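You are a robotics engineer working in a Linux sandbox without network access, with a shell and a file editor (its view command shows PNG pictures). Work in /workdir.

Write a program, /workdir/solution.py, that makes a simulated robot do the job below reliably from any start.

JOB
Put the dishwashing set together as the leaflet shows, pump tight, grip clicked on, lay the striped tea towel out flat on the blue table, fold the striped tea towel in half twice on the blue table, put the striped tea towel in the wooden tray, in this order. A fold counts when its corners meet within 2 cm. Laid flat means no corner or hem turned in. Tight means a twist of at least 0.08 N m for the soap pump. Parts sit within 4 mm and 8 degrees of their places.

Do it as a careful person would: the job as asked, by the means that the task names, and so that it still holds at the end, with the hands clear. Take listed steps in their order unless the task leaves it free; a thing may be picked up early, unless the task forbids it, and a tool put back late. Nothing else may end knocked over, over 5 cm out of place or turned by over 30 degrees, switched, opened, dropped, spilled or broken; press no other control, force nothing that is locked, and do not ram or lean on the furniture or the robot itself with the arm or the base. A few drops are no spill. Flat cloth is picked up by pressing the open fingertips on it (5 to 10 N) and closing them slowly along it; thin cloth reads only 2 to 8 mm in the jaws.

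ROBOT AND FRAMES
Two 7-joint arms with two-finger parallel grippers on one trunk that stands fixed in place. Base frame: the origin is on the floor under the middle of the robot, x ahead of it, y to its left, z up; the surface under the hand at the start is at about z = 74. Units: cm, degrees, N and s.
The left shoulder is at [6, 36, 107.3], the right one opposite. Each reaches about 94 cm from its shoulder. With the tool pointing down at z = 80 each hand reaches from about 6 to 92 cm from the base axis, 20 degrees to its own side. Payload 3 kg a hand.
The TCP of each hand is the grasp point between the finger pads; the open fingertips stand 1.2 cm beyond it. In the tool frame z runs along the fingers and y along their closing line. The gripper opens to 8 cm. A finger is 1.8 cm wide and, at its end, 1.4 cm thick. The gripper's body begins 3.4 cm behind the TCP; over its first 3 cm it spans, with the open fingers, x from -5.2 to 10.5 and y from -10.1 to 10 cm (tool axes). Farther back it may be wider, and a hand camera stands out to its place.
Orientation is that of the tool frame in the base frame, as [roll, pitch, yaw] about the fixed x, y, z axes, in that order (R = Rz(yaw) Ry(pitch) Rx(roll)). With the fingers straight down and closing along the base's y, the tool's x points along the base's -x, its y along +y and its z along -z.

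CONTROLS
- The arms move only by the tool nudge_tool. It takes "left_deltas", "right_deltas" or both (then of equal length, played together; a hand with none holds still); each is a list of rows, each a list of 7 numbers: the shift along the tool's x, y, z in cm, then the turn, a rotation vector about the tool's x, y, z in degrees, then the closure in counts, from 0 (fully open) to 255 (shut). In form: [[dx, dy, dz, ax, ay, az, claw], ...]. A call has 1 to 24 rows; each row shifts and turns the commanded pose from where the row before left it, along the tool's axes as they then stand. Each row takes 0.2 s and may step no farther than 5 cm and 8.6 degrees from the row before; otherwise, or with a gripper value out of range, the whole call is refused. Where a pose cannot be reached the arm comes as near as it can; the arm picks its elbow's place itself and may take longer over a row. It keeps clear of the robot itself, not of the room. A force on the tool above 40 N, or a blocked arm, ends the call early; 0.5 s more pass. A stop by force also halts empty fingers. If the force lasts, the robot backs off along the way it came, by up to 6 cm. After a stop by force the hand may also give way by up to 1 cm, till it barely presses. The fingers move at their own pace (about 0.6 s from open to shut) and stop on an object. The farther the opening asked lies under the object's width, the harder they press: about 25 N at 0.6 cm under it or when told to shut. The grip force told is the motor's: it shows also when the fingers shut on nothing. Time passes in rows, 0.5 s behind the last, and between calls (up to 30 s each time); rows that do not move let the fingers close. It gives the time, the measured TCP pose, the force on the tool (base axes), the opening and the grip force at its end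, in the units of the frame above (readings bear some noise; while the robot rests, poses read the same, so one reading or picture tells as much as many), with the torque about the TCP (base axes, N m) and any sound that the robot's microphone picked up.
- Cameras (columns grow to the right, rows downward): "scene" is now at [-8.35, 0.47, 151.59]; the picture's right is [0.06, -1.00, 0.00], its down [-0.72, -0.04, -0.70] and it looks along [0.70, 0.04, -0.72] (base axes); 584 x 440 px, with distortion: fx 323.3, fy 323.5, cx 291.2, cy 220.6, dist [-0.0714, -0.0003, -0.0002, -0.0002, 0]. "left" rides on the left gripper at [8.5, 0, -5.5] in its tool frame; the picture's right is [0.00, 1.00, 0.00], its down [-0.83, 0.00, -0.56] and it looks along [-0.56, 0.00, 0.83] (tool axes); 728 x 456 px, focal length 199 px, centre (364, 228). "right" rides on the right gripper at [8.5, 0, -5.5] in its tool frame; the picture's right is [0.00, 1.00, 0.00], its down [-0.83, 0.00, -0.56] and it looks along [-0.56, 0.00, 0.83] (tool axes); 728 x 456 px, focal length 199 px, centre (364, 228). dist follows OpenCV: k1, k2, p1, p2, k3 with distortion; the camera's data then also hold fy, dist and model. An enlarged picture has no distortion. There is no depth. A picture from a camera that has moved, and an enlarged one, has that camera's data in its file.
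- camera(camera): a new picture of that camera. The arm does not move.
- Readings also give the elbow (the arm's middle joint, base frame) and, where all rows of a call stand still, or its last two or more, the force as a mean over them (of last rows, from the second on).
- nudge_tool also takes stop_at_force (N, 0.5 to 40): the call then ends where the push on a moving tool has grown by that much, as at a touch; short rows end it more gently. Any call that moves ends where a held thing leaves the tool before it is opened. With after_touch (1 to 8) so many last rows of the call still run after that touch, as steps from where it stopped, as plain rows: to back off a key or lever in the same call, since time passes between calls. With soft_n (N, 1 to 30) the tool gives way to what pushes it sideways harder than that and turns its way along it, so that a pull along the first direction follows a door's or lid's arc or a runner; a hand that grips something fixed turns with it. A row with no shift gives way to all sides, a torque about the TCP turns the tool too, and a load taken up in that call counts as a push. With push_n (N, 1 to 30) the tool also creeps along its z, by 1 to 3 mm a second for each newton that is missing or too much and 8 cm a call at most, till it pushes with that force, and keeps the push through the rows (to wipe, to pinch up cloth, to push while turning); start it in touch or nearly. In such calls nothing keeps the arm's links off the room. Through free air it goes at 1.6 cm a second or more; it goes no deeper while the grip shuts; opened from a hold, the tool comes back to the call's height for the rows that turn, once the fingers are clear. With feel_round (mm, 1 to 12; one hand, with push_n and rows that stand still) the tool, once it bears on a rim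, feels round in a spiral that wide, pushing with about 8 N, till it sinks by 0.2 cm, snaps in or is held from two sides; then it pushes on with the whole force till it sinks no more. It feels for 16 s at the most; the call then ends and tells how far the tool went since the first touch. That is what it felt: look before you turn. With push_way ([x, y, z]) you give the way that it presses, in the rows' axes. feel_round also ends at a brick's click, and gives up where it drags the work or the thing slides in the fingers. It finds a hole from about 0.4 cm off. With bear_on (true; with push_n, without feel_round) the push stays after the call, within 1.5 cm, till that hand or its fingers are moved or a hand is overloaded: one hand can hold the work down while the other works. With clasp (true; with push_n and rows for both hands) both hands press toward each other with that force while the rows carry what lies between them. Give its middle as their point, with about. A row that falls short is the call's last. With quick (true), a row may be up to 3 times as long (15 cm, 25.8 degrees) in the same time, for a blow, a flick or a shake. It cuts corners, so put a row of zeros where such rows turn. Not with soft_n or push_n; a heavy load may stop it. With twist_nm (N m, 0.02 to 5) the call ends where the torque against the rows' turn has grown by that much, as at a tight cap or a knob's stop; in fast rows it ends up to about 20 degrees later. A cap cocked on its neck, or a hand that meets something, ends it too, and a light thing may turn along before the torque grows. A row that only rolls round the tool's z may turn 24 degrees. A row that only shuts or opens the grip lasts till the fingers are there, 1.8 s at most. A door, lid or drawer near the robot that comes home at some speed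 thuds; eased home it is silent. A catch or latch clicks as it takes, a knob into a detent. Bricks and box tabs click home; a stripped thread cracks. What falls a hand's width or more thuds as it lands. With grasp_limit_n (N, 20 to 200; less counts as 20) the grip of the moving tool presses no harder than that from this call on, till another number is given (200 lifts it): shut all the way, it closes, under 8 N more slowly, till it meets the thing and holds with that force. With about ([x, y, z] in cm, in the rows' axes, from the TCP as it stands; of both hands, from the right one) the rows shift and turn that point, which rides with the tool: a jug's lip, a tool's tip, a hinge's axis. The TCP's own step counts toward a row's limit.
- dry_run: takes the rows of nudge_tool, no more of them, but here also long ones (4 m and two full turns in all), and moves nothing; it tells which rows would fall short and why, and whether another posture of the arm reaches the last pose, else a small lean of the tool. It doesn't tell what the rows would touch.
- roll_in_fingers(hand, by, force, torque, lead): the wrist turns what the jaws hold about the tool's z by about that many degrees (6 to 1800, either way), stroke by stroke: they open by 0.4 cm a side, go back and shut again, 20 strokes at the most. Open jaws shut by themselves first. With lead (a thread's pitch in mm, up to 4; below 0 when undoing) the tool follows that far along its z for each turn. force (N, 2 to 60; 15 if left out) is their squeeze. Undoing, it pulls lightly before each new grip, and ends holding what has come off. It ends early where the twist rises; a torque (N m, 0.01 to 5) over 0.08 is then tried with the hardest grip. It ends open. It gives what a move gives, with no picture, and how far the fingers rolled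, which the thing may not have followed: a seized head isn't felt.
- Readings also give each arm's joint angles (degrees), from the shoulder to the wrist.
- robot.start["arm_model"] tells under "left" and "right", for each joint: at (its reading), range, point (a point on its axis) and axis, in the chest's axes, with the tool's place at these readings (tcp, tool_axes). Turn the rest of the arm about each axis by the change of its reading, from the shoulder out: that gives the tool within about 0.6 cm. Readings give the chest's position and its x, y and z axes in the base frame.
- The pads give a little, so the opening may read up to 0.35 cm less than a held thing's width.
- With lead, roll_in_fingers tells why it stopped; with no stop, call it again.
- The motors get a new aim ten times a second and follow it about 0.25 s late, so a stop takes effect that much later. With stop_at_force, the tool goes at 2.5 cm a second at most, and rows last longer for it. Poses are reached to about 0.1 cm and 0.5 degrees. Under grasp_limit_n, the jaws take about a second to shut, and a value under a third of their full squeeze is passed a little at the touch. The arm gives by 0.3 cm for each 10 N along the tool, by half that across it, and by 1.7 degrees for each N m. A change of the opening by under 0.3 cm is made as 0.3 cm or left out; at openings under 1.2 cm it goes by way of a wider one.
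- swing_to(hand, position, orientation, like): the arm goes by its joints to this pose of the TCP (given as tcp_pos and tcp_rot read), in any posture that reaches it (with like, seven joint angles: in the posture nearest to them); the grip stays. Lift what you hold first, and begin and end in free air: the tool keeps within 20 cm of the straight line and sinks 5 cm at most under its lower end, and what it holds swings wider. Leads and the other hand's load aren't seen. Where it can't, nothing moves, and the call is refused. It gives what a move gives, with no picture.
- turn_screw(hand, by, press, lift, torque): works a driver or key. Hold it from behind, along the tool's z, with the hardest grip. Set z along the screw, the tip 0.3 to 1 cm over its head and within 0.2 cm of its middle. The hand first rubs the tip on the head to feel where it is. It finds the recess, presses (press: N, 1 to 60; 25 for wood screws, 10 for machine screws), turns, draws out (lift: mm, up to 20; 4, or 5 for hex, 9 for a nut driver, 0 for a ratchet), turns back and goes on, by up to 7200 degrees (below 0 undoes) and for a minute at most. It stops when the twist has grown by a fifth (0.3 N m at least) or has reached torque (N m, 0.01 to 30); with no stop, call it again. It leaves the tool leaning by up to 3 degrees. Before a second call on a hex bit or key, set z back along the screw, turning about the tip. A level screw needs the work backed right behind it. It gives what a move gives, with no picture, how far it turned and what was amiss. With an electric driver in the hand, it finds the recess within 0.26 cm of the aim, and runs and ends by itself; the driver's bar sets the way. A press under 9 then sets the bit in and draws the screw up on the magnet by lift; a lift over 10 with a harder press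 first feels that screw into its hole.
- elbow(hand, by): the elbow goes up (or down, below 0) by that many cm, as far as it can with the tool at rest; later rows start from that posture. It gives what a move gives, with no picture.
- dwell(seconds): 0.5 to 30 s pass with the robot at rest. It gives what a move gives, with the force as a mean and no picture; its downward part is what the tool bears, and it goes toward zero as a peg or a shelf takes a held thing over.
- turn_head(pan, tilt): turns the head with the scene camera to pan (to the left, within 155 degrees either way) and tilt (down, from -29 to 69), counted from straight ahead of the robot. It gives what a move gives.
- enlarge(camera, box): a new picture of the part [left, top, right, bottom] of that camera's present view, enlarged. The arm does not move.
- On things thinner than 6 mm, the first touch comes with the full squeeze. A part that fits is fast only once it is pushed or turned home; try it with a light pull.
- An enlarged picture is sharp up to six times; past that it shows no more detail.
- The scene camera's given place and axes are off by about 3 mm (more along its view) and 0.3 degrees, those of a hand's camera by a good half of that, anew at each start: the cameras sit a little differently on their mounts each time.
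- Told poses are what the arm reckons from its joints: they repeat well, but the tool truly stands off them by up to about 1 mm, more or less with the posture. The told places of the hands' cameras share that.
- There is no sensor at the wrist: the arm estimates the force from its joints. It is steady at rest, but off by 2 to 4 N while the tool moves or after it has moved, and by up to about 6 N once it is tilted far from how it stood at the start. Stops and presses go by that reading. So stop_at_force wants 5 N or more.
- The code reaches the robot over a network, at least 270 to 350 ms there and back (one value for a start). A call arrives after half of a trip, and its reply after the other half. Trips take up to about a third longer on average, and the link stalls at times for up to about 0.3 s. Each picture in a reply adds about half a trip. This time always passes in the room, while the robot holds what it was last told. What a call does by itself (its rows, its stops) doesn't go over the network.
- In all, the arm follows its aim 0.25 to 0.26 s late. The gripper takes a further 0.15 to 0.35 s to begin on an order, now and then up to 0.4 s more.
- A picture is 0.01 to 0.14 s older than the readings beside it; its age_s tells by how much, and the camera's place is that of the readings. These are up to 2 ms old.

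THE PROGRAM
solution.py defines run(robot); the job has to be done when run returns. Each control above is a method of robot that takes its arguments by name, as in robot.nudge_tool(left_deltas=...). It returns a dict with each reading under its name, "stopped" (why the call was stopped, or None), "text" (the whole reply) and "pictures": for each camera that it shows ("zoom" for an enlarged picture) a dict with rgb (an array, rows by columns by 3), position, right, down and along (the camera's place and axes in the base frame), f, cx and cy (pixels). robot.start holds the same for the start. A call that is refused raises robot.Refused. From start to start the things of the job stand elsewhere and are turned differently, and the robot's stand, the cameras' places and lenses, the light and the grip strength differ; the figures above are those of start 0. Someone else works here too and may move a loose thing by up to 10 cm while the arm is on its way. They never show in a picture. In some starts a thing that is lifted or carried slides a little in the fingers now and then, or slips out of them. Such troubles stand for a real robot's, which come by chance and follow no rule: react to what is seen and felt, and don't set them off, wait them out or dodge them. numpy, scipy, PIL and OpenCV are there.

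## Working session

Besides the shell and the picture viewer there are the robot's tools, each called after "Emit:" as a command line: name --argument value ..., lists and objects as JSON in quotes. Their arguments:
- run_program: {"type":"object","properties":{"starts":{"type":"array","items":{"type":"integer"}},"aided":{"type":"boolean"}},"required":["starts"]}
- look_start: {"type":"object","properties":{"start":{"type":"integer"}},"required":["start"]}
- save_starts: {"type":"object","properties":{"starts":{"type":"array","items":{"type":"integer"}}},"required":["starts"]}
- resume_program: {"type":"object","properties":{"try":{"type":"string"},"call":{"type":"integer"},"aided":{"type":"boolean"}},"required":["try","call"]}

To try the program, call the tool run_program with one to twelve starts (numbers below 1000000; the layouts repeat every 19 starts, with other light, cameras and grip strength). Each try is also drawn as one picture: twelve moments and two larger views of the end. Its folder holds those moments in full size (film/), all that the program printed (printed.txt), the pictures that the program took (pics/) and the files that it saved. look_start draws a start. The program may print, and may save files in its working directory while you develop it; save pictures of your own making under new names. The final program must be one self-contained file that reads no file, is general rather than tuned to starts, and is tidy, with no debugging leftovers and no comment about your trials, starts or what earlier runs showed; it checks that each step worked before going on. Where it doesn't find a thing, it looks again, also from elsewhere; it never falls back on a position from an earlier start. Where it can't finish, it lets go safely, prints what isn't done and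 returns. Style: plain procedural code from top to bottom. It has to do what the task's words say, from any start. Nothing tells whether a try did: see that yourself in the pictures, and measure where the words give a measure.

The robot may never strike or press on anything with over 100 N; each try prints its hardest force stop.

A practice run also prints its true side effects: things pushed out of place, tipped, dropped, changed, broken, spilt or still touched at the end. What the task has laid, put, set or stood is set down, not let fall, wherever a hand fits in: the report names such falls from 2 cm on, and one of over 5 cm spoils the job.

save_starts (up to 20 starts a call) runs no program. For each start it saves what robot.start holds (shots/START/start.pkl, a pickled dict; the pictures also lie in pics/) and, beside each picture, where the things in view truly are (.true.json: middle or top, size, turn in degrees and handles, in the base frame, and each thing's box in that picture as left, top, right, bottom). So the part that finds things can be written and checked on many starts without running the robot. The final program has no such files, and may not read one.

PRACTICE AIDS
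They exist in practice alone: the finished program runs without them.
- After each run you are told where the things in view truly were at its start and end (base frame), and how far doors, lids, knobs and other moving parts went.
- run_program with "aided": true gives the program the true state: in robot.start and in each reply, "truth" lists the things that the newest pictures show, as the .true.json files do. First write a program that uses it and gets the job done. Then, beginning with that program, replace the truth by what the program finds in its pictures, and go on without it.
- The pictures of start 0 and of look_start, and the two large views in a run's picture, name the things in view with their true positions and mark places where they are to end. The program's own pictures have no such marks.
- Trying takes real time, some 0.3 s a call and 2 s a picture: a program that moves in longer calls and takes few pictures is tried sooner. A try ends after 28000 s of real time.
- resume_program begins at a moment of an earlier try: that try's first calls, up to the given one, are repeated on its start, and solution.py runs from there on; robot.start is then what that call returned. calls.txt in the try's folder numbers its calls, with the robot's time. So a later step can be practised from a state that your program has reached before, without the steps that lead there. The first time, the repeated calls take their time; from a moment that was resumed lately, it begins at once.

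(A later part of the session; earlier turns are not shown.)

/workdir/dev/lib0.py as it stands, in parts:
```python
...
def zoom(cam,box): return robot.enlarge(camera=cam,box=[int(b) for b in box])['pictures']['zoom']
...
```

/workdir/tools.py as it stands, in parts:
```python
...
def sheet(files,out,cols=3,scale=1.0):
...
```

View /workdir/v.png

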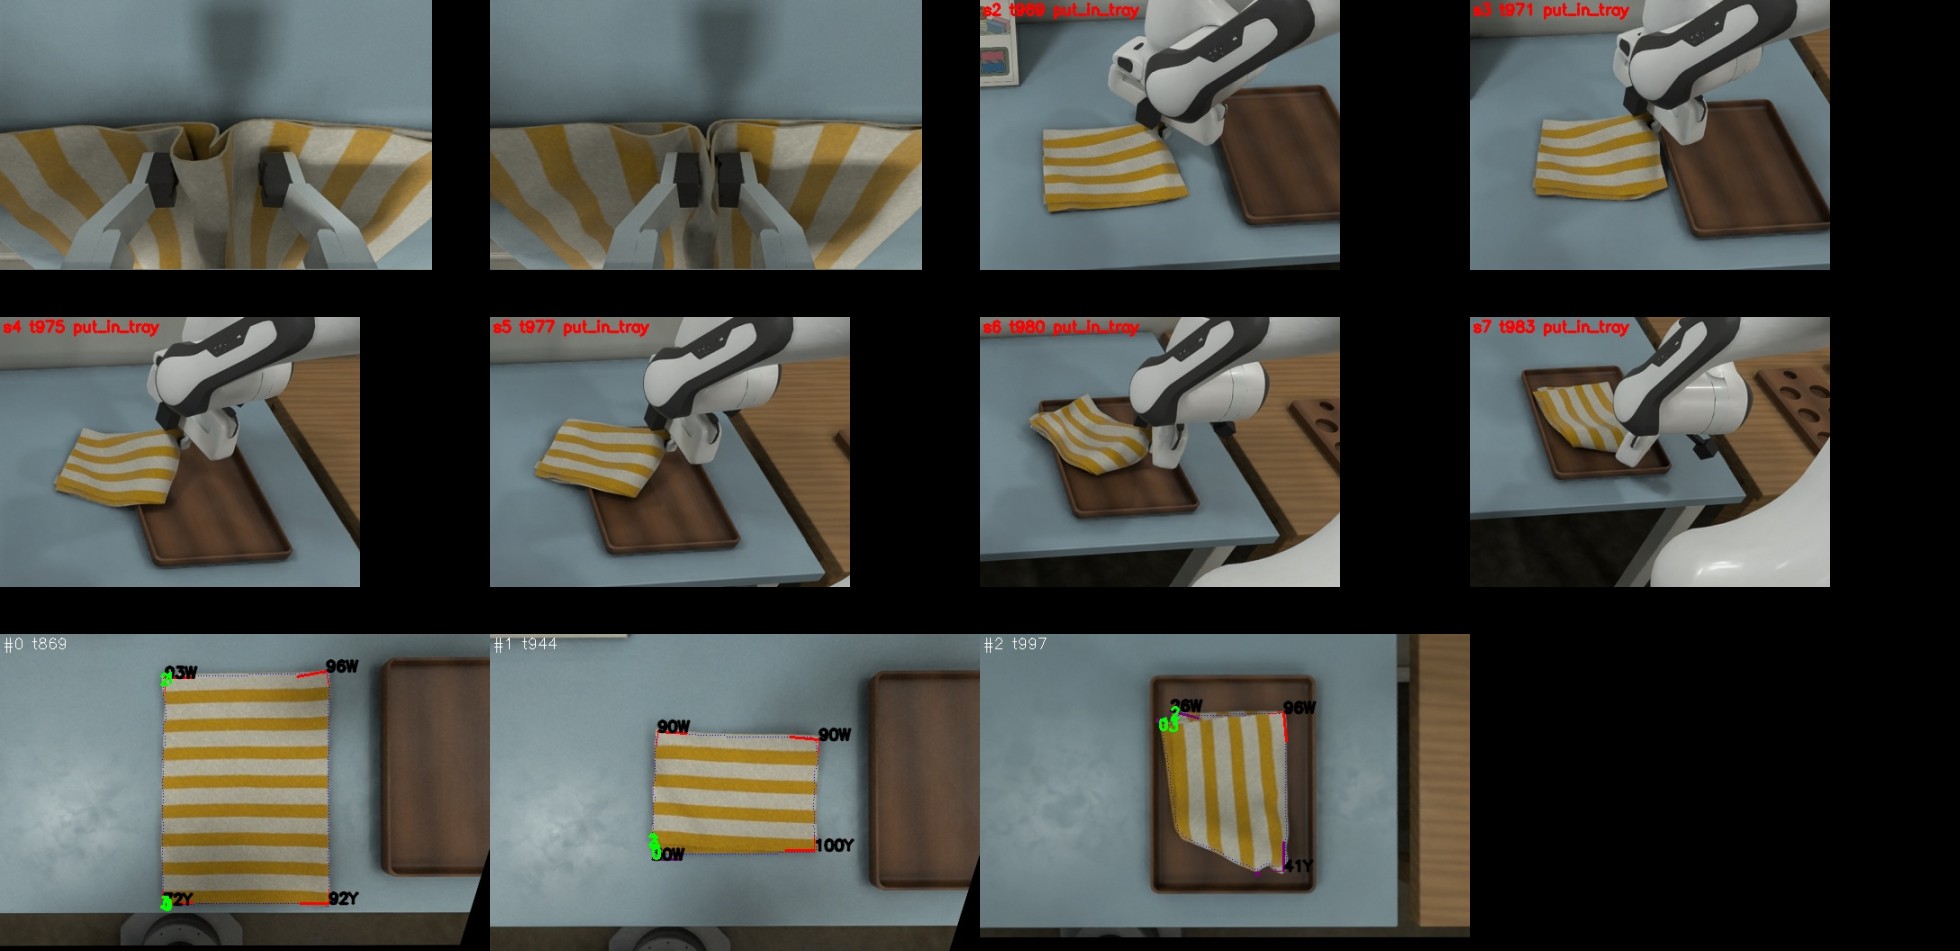

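```bash
cd /workdir
ls runs/052_start18/pics/*.png runs/055_start18/pics/*.png runs/051_start18/pics/*.png | tr '\n' ' '; rm -f v.png; python -c "
from tools import *
import glob
a=sorted(glob.glob('runs/052_start18/pics/*zoom.png')); b=sorted(glob.glob('runs/055_start18/pics/*zoom.png')); c=sorted(glob.glob('runs/051_start18/pics/*zoom.png'))
sheet(a[2:4]+b[1:3]+c[2:6],'v.png',2,1.0)"
```

```text
runs/051_start18/pics/465_scene.png runs/051_start18/pics/466_left.png runs/051_start18/pics/467_right.png runs/051_start18/pics/469_zoom.png runs/051_start18/pics/481_zoom.png runs/051_start18/pics/483_zoom.png runs/051_start18/pics/486_zoom.png runs/051_start18/pics/488_zoom.png runs/051_start18/pics/490_zoom.png runs/051_start18/pics/492_zoom.png runs/051_start18/pics/494_zoom.png runs/051_start18/pics/495_zoom.png runs/051_start18/pics/507_zoom.png runs/052_start18/pics/465_scene.png runs/052_start18/pics/466_left.png runs/052_start18/pics/467_right.png runs/052_start18/pics/469_zoom.png runs/052_start18/pics/482_zoom.png runs/052_start18/pics/485_zoom.png runs/052_start18/pics/487_zoom.png runs/052_start18/pics/489_zoom.png runs/052_start18/pics/490_zoom.png runs/052_start18/pics/502_zoom.png runs/055_start18/pics/465_scene.png runs/055_start18/pics/466_left.png runs/055_start18/pics/467_right.png runs/055_start18/pics/469_zoom.png runs/055_start18/pics/485_zoom.png runs/055_start18/pics/490_zoom.png runs/055_start18/pics/503_zoom.png runs/055_start18/pics/514_zoom.png runs/055_start18/pics/516_zoom.png runs/055_start18/pics/518_zoom.png runs/055_start18/pics/520_zoom.png runs/055_start18/pics/522_zoom.png runs/055_start18/pics/524_zoom.png runs/055_start18/pics/531_zoom.png runs/055_start18/pics/533_zoom.png 
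```

View /workdir/v.png

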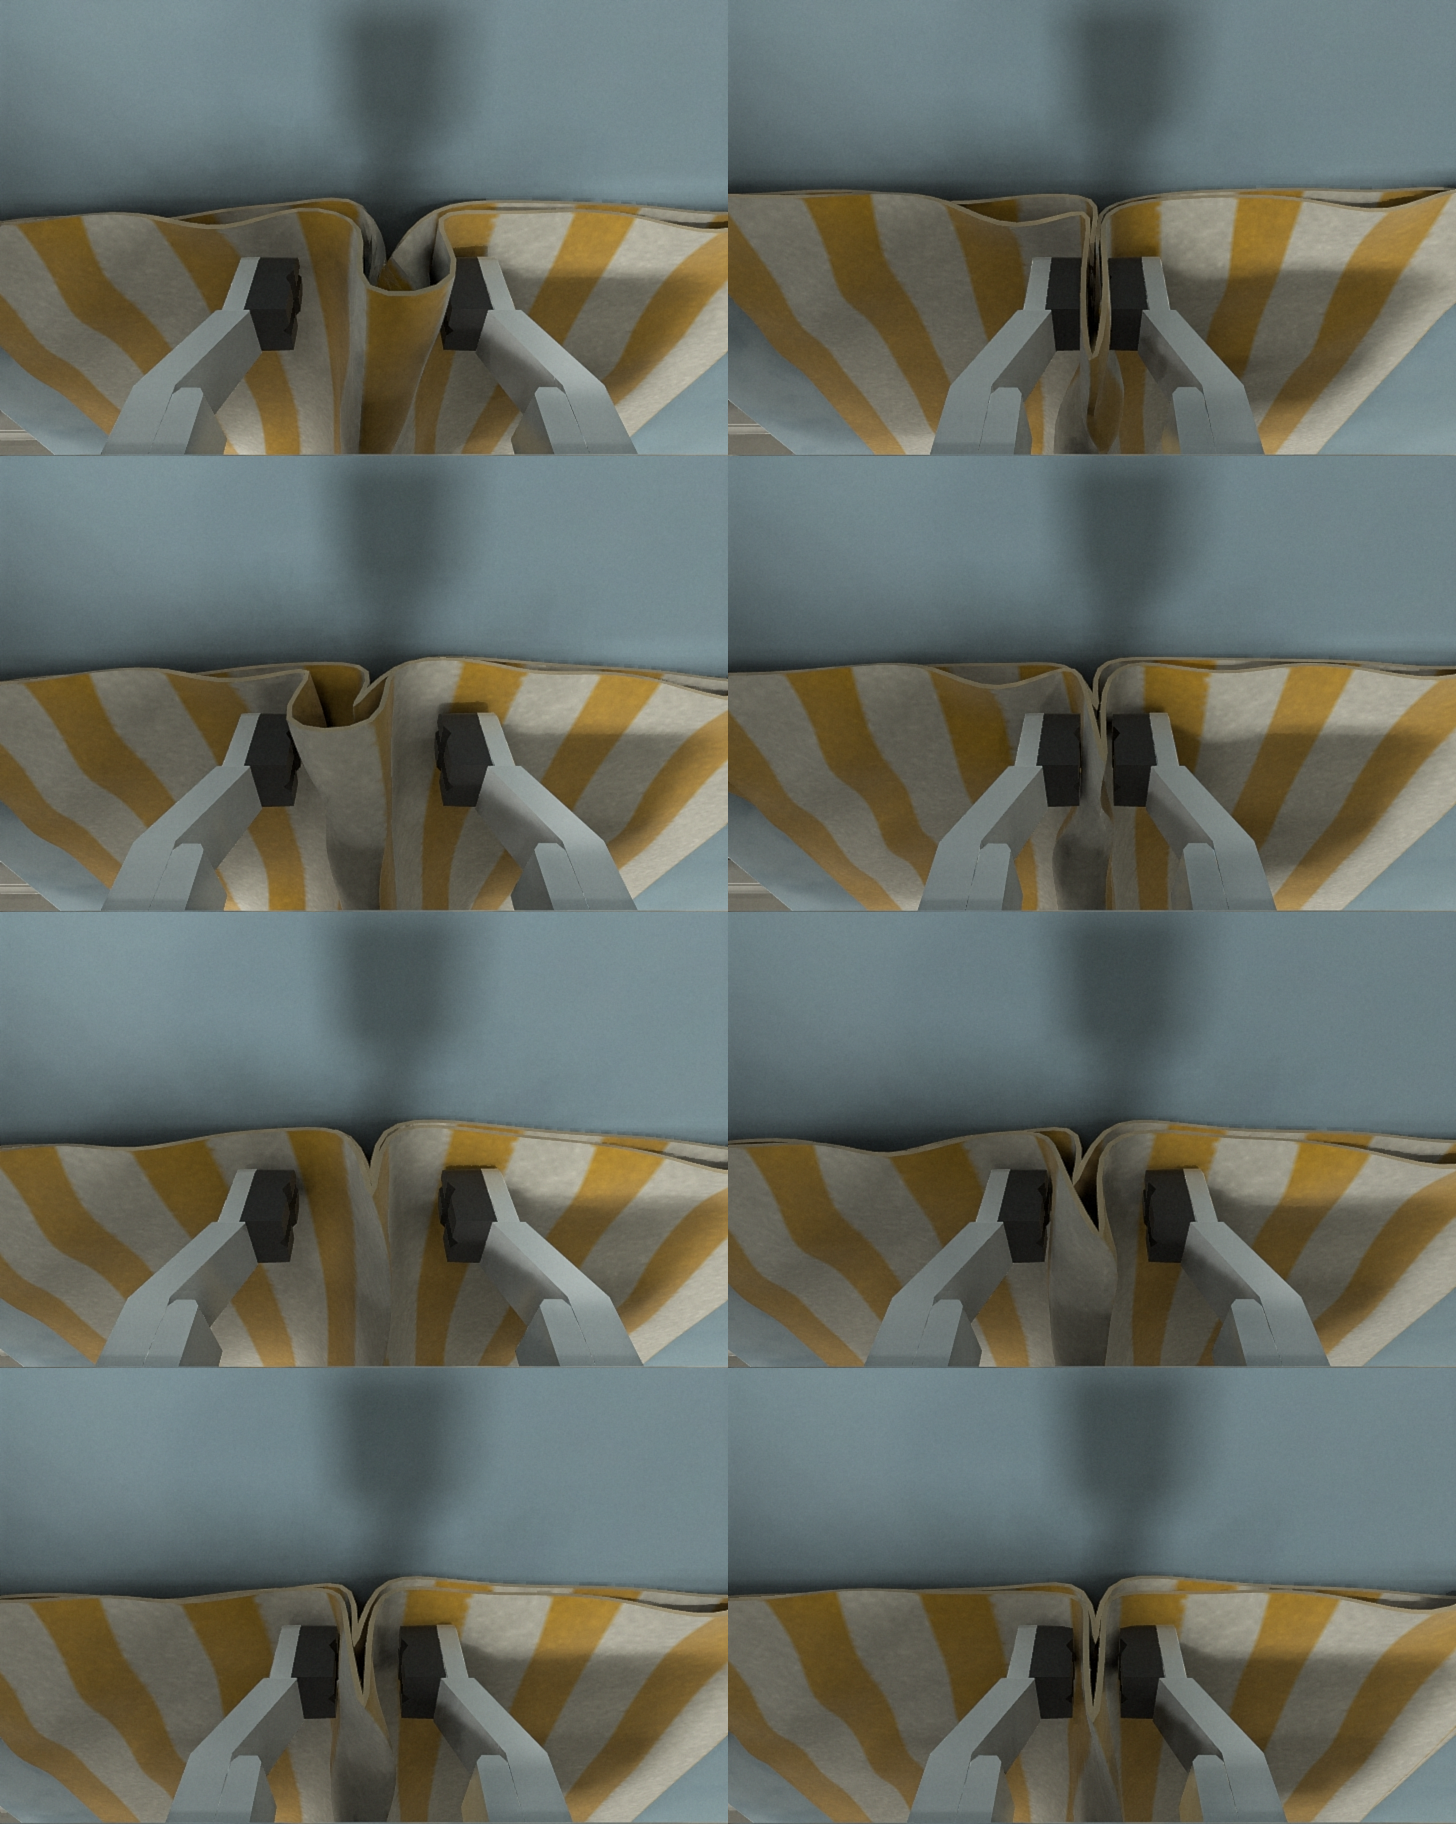

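```bash
cd /workdir && rm -f v.png; python -c "
from tools import *
import glob
a=sorted(glob.glob('runs/041_start18/snap96*.jpg'))+sorted(glob.glob('runs/041_start18/chart*.jpg'))[-2:]
sheet(a,'v.png',4,1.0)"
```

```text
(no output)
```

View /workdir/v.png

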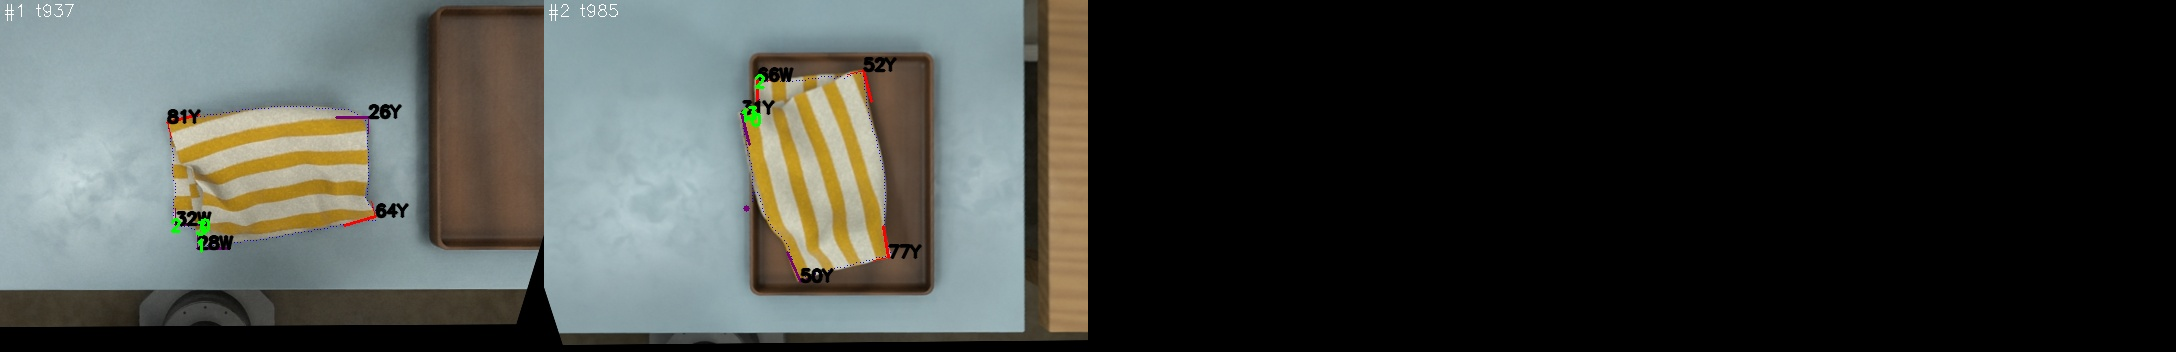

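```bash
cd /workdir; ls; wc -l src/*.py dev/*.py; cat mk.sh var.sh lg.sh ch.sh sn.sh; cat src/k_fold.py
```

```text
__pycache__
ch.sh
dev
ed.py
lg.sh
mk.sh
pics
runs
shots
sn.sh
solution.py
src
start0
tools.py
v.png
v35.png
v36.png
var.sh
vt.py
   130 src/a_geom.py
    74 src/b_models.py
   112 src/c_fit.py
   178 src/c_gfind.py
   111 src/d_motion.py
    78 src/e_plan.py
    10 src/f_atowel.py
   165 src/f_look.py
   251 src/g_take.py
   295 src/h_set.py
   143 src/i_cloth.py
   307 src/j_spread.py
   194 src/k_fold.py
    28 src/l_run.py
     2 dev/_v.py
    78 dev/aid.py
    21 dev/e1.py
     6 dev/e10.py
    10 dev/e11.py
    18 dev/e12.py
    12 dev/e12m.py
     7 dev/e13.py
    24 dev/e14.py
    23 dev/e15.py
    48 dev/e16.py
    31 dev/e17.py
    72 dev/e18.py
    77 dev/e19.py
    20 dev/e2.py
    22 dev/e20.py
   139 dev/e21.py
   149 dev/e22.py
     8 dev/e23.py
    50 dev/e3.py
    18 dev/e4.py
    23 dev/e5.py
     7 dev/e6.py
    17 dev/e7.py
    20 dev/e8.py
    21 dev/e9.py
    36 dev/lay.py
    67 dev/lib0.py
    35 dev/mock.py
    23 dev/t21.py
    97 dev/towel.py
    54 dev/x.py
  3311 total
#!/bin/bash
# usage: ./mk.sh abcde [extra files]
cd /workdir; p=$1; shift
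cat $(ls src/[$p]_*.py) "$@" > solution.py && python -m py_compile solution.py && wc -l solution.py
#!/bin/bash
# var.sh EXPERIMENT 'python statement'
cd /workdir; printf 'def VARIANT():\n    %s\n' "$2" > dev/_v.py; ./mk.sh a-l dev/aid.py dev/towel.py dev/x.py dev/$1.py dev/_v.py
#!/bin/bash
# lg.sh run pattern [starts]
r=$1; p=$2; shift 2
for d in runs/${r}_start*; do s=${d##*start}; if [ $# -gt 0 ] && [[ ! " $* " =~ " $s " ]]; then continue; fi; echo "== $s"; grep -E "$p" $d/log.txt | sed 's/-0\.00/0/g; s/0\.00\b/0/g; s/  */ /g' | cut -c1-${W:-170}; done
#!/bin/bash
# ch.sh RUN START [first last] [cols scale]: sheet of chart pictures
rm -f v.png; python - "$@" <<'P'
import sys,glob; from tools import *
a=sys.argv[1:]; F=[f for s in a[1].split(',') for f in sorted(glob.glob(f'runs/{a[0]}_start{s}/chart*.jpg'))[int(a[2]) if len(a)>2 else 0:int(a[3]) if len(a)>3 else 99]]
sheet(F,'v.png',int(a[4]) if len(a)>4 else 4,float(a[5]) if len(a)>5 else .65)
P
#!/bin/bash
# sn.sh RUN [cols scale]: log + sheet of snaps and charts
cd /workdir; d=$(ls -d runs/$1_start* | head -1); cut -c1-250 $d/log.txt; rm -f v.png
python -c "
from tools import *
import glob
sheet(sorted(glob.glob('$d/snap*.jpg'))+sorted(glob.glob('$d/chart*.jpg')),'v.png',${2:-3},${3:-1.0})"
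# ---------------------------------------------------------------- folding the towel and putting it away

ROUNDS = 24
FOLD_PINCH, RIDGE_WIDTH = 7.0, 3.8
FIRST_LEAD, SECOND_LEAD = 0.4, 0.5

# The way of the folded towel's closed corner into the tray: depth, width and height as for spot, and where the corner
# points. The arc swings the trailing towel round by a quarter turn, as the tray needs it.
WAY_INTO_TRAY = [(25, 3, 5.5, -76), (27, -9, 6.5, -82), (25, -15, 5.5, -92), (18, -17.5, 4, -118), (10.3, -17.3, 2, -145)]


def short_ends(corners):
    """The middles of the towel's two ends: the left one, then the right one."""
    return np.array(sorted([(corners[1] + corners[2]) / 2, (corners[3] + corners[0]) / 2], key=lambda end: -end[1]))


def on_middle_line(chart, place, across):
    """The point near the place that lies on the towel's long middle line, which is the border of a yellow stripe."""
    points = cloth_points(chart)
    offsets, yellow = (points - place) @ across, read(chart, chart.yellow, points)
    near = yellow & (np.abs(offsets) < 1.5 * STRIPE_PERIOD) & (np.linalg.norm(points - place, axis=1) < 2.2 * STRIPE_PERIOD)
    stripe = np.angle(np.exp(2j * np.pi * offsets[near] / STRIPE_PERIOD).sum()) * STRIPE_PERIOD / (2 * np.pi)
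    border = stripe - np.sign(offsets.mean() - offsets[yellow].mean()) * YELLOW_WIDTH / 2
    note("middle", fmt(place), "%.2f" % wrap(border, STRIPE_PERIOD))
    return place + np.clip(wrap(border, STRIPE_PERIOD), -1, 1) * across


def drape(pinches, end):
    """The hands' poses that fold the flat towel at the pinches.

    They lift it till its halves hang back to back, and lay it down by drawing it to the right, up to the end.
    It comes down at a low slope, so that its hems are swept behind it.
    """
    middle = np.mean([pinch.pose[:2, 3] for pinch in pinches.values()], axis=0)
    hanging = (LENGTH - pinches["right"].width) / 2
    turned = turn(z=wrap(90 - heading(pinches["right"].pose[:2, 1]), 180))
    stops = [(hanging + 8.5, hanging + 3), (hanging - 1.5, hanging - 2.5), (3, 2.5), (0, 1)]
    moves = [shift(z=hanging + 3)] + [shift(*end + [0, short], height) @ turned @ shift(*-middle) for short, height in stops]
    return [{hand: leaning(hand, move @ pinch.pose) for hand, pinch in pinches.items()} for move in moves]


def fold_across(corners):
    """Lays the flat towel's ends on each other, with the crease to the right. The nearer hand may lean out of the way."""
    near, far = sorted(corners.reshape(2, 2, 2).mean(1) + [0, FIRST_LEAD], key=lambda edge: edge[0])
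    line = unit(far - near)
    across = np.array([-line[1], line[0]])
    end = spot(WIDTH / 2 + 4, np.clip(-11 - world["tray rim"], 11, 22))[:2]

    def shortfall(pinches):
        stops = drape(pinches, end)
        return trial_shortfall([stops[0], {hand: pinch.pose for hand, pinch in pinches.items()}, *stops])

    for hand in OTHER:
        stand_back(hand)
    options = [{hand: plan_pinch(hand, far - 1.4 * line, across, line, 6),
                OTHER[hand]: plan_pinch(OTHER[hand], near + 1.5 * line, across, line, 6, best_tilt=tilt)}
               for tilt in (0, 12, 24, 36) for hand in sorted(OTHER, key=lambda hand: abs(SHOULDERS[hand][1] - far[1]))]
    options = [pinches for pinches in options if all(pinches.values())]
    if not options:
        raise Setback("the hands cannot get at the towel")
    pinches = min(options, key=shortfall)
    take_hold(pinches)
    for goals in drape(pinches, end):
        carry_cloth(goals, step=2.0)
    release(*pinches, wipe=(0, -4.5))


def take_ridge(pinch):
    """Gathers a ridge of both layers under the left fingertips, and shuts them on it slowly, just off the table.

    Pressing all the way, they would draw in the upper layer alone.
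    """
    holding["left"] = pinch
    press_on({"left": pinch.pose}, pinch.width, 5)
    press_along({"left": (0, 0, 0)}, np.linspace(pinch.width, RIDGE_WIDTH, 5)[1:], 5)
    move("left", raised(pinch.pose, tool("left")[2, 3] - pinch.pose[2, 3] + 0.7))
    note("ridge", 1)
    for width in np.linspace(RIDGE_WIDTH, 0, 5)[1:]:
        set_fingers("left", width, grasp_limit_n=200)
    note("ridge", 2)


def fold_along(chart):
    """Lays the once folded towel's long edges on each other.

    The right hand first raises the closed end, which ridges up both layers together as far as the open end.
    The hems are then hung past the table's front edge and drawn back over it, so that none gets tucked in.
    """
    left, right = short_ends(oblong(chart))
    line = unit(right - left)
    across = np.array([-line[1], line[0]])
    left, right = (on_middle_line(chart, place, across) - [SECOND_LEAD, 0] for place in (left + 3.2 * line, right - 2.2 * line))
    for hand in OTHER:
        stand_back(hand)
    pinches = {"left": plan_pinch("left", left, across, -line, FOLD_PINCH), "right": plan_pinch("right", right, across, line, FOLD_PINCH)}
    if not pinches["left"]:
        raise Setback("the left hand cannot get at the towel")
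    take_hold({"right": pinches["right"]}, lift=5)
    take_ridge(pinches["left"])
    span = np.linalg.norm(tool("left")[:3, 3] - tool("right")[:3, 3]) - 0.2
    for depth, height in ((left[0] - world["table"][0][0], 16), (-3.5, 17), (-3.5, 9), (8, 3), (21, 2.5), (24.2, 1)):
        goals = {}
        for hand, y in (("left", left[1]), ("right", left[1] - span)):
            pose = turn(z=-90 - heading(line)) @ pinches[hand].pose
            pose[:3, 3] = spot(depth, y - world["tray rim"], height)
            goals[hand] = leaning(hand, pose)
        carry_cloth(goals, step=2.0)
        note("layers", depth, height, opening("left"), opening("right"))
    release("left", "right", wipe=(4.5, 0))


def see_tray():
    """Notes where the tray is now. The towel may hide much of it."""
    stand_back("left")
    for offset in ((0, 0), (-6, 8), (6, -8)):
        x, y = middle_of("tray")[:2] + offset
        if find([look_down("right", x, y, 34)], "tray", around((x, y), 14), least=CONFIRMED):
            world["tray rim"] = middle_of("tray")[1] + 11
            return
    raise Setback("the tray was not found")


def take_all_layers(corner, inward):
    """Squeezes the corner between fingertips that graze the table on either side of it."""
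    pinch = plan_pinch("right", corner + 2.6 * inward, np.array([-inward[1], inward[0]]), -inward, 8)
    if not pinch:
        raise Setback("the right hand cannot get at the towel")
    holding["right"], state["claw"]["right"] = pinch, 0
    travel("right", raised(pinch.pose, 5))
    move("right", raised(pinch.pose, 1), step=2.0)
    move("right", raised(pinch.pose, -0.6), step=0.15, stop_at_force=6)
    move("right", raised(tool("right"), 0.02))
    stopped = close_along("right", shift(*2 * inward) @ tool("right"), np.linspace(8, 0, 15)[1:])
    set_fingers("right", 0, grasp_limit_n=200)
    note("pinch", "right")
    if stopped or opening("right") < 0.15:
        raise Setback("the fingers got no good hold of the towel")


def put_in_tray(chart):
    """Takes the folded towel by its closed corner and draws it over the rim into the tray."""
    corners = oblong(chart)
    closed = np.argmax(corners[:, 0] - corners[:, 1])
    corner, opposite = corners[closed], corners[closed - 2]
    stand_back("left")
    take_all_layers(corner, unit(unit(corners[closed - 1] - corner) + unit(corners[closed - 3] - corner)))
    grasp = turn(z=-heading(corner - opposite)) @ shift(*-tool("right")[:3, 3]) @ tool("right")
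    carry_cloth({"right": raised(tool("right"), 2.5)}, step=1.5)
    tray = world["things"]["tray"]
    moved = shift(*tray[:2, 3]) @ turn(z=wrap(heading(tray[:2, 0]), 180)) @ shift(*-spot(20, -11)[:2])
    for depth, width, height, pointing in WAY_INTO_TRAY:
        carry_cloth({"right": leaning("right", moved @ shift(*spot(depth, width, height)) @ turn(z=pointing) @ grasp)}, step=1.5)
    move("right", raised(tool("right"), -0.8))
    set_fingers("right", 4.5)
    release("right")


def do_towel(done):
    """Looks at the towel again and again, and each time takes the next step from how it lies. Notes the steps done."""
    world["towel"] = np.zeros((0, 3))
    tried, unsure = 0, True
    for _ in range(ROUNDS):
        try:
            if unsure or tried >= 2:
                unsure = False
                see_tray()
            chart, tips = see_towel("right" if tried == 3 else "left", 0.2 + 0.4 * tried)
            corners = flat_corners(chart, tips)
            if tried >= 2 and lies_folded(chart, WIDTH / 2):
                done.add("fold")
                if over_tray(rim_points(chart), 1.5).all():
                    done.add("tray")
                    return
                tried = 3
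                put_in_tray(chart)
            elif tried >= 1 and lies_folded(chart, WIDTH):
                tried = 2
                fold_along(chart)
            elif corners is not None:
                done.add("flat")
                tried = 1
                fold_across(corners)
            else:
                done -= {"flat", "fold"}
                tried = 0
                if not lay_by_edge(chart, tips):
                    open_out(chart, tips)
        except Setback as setback:
            note("SETBACK", setback)
            unsure = True
            if holding:
                release(*holding)
```

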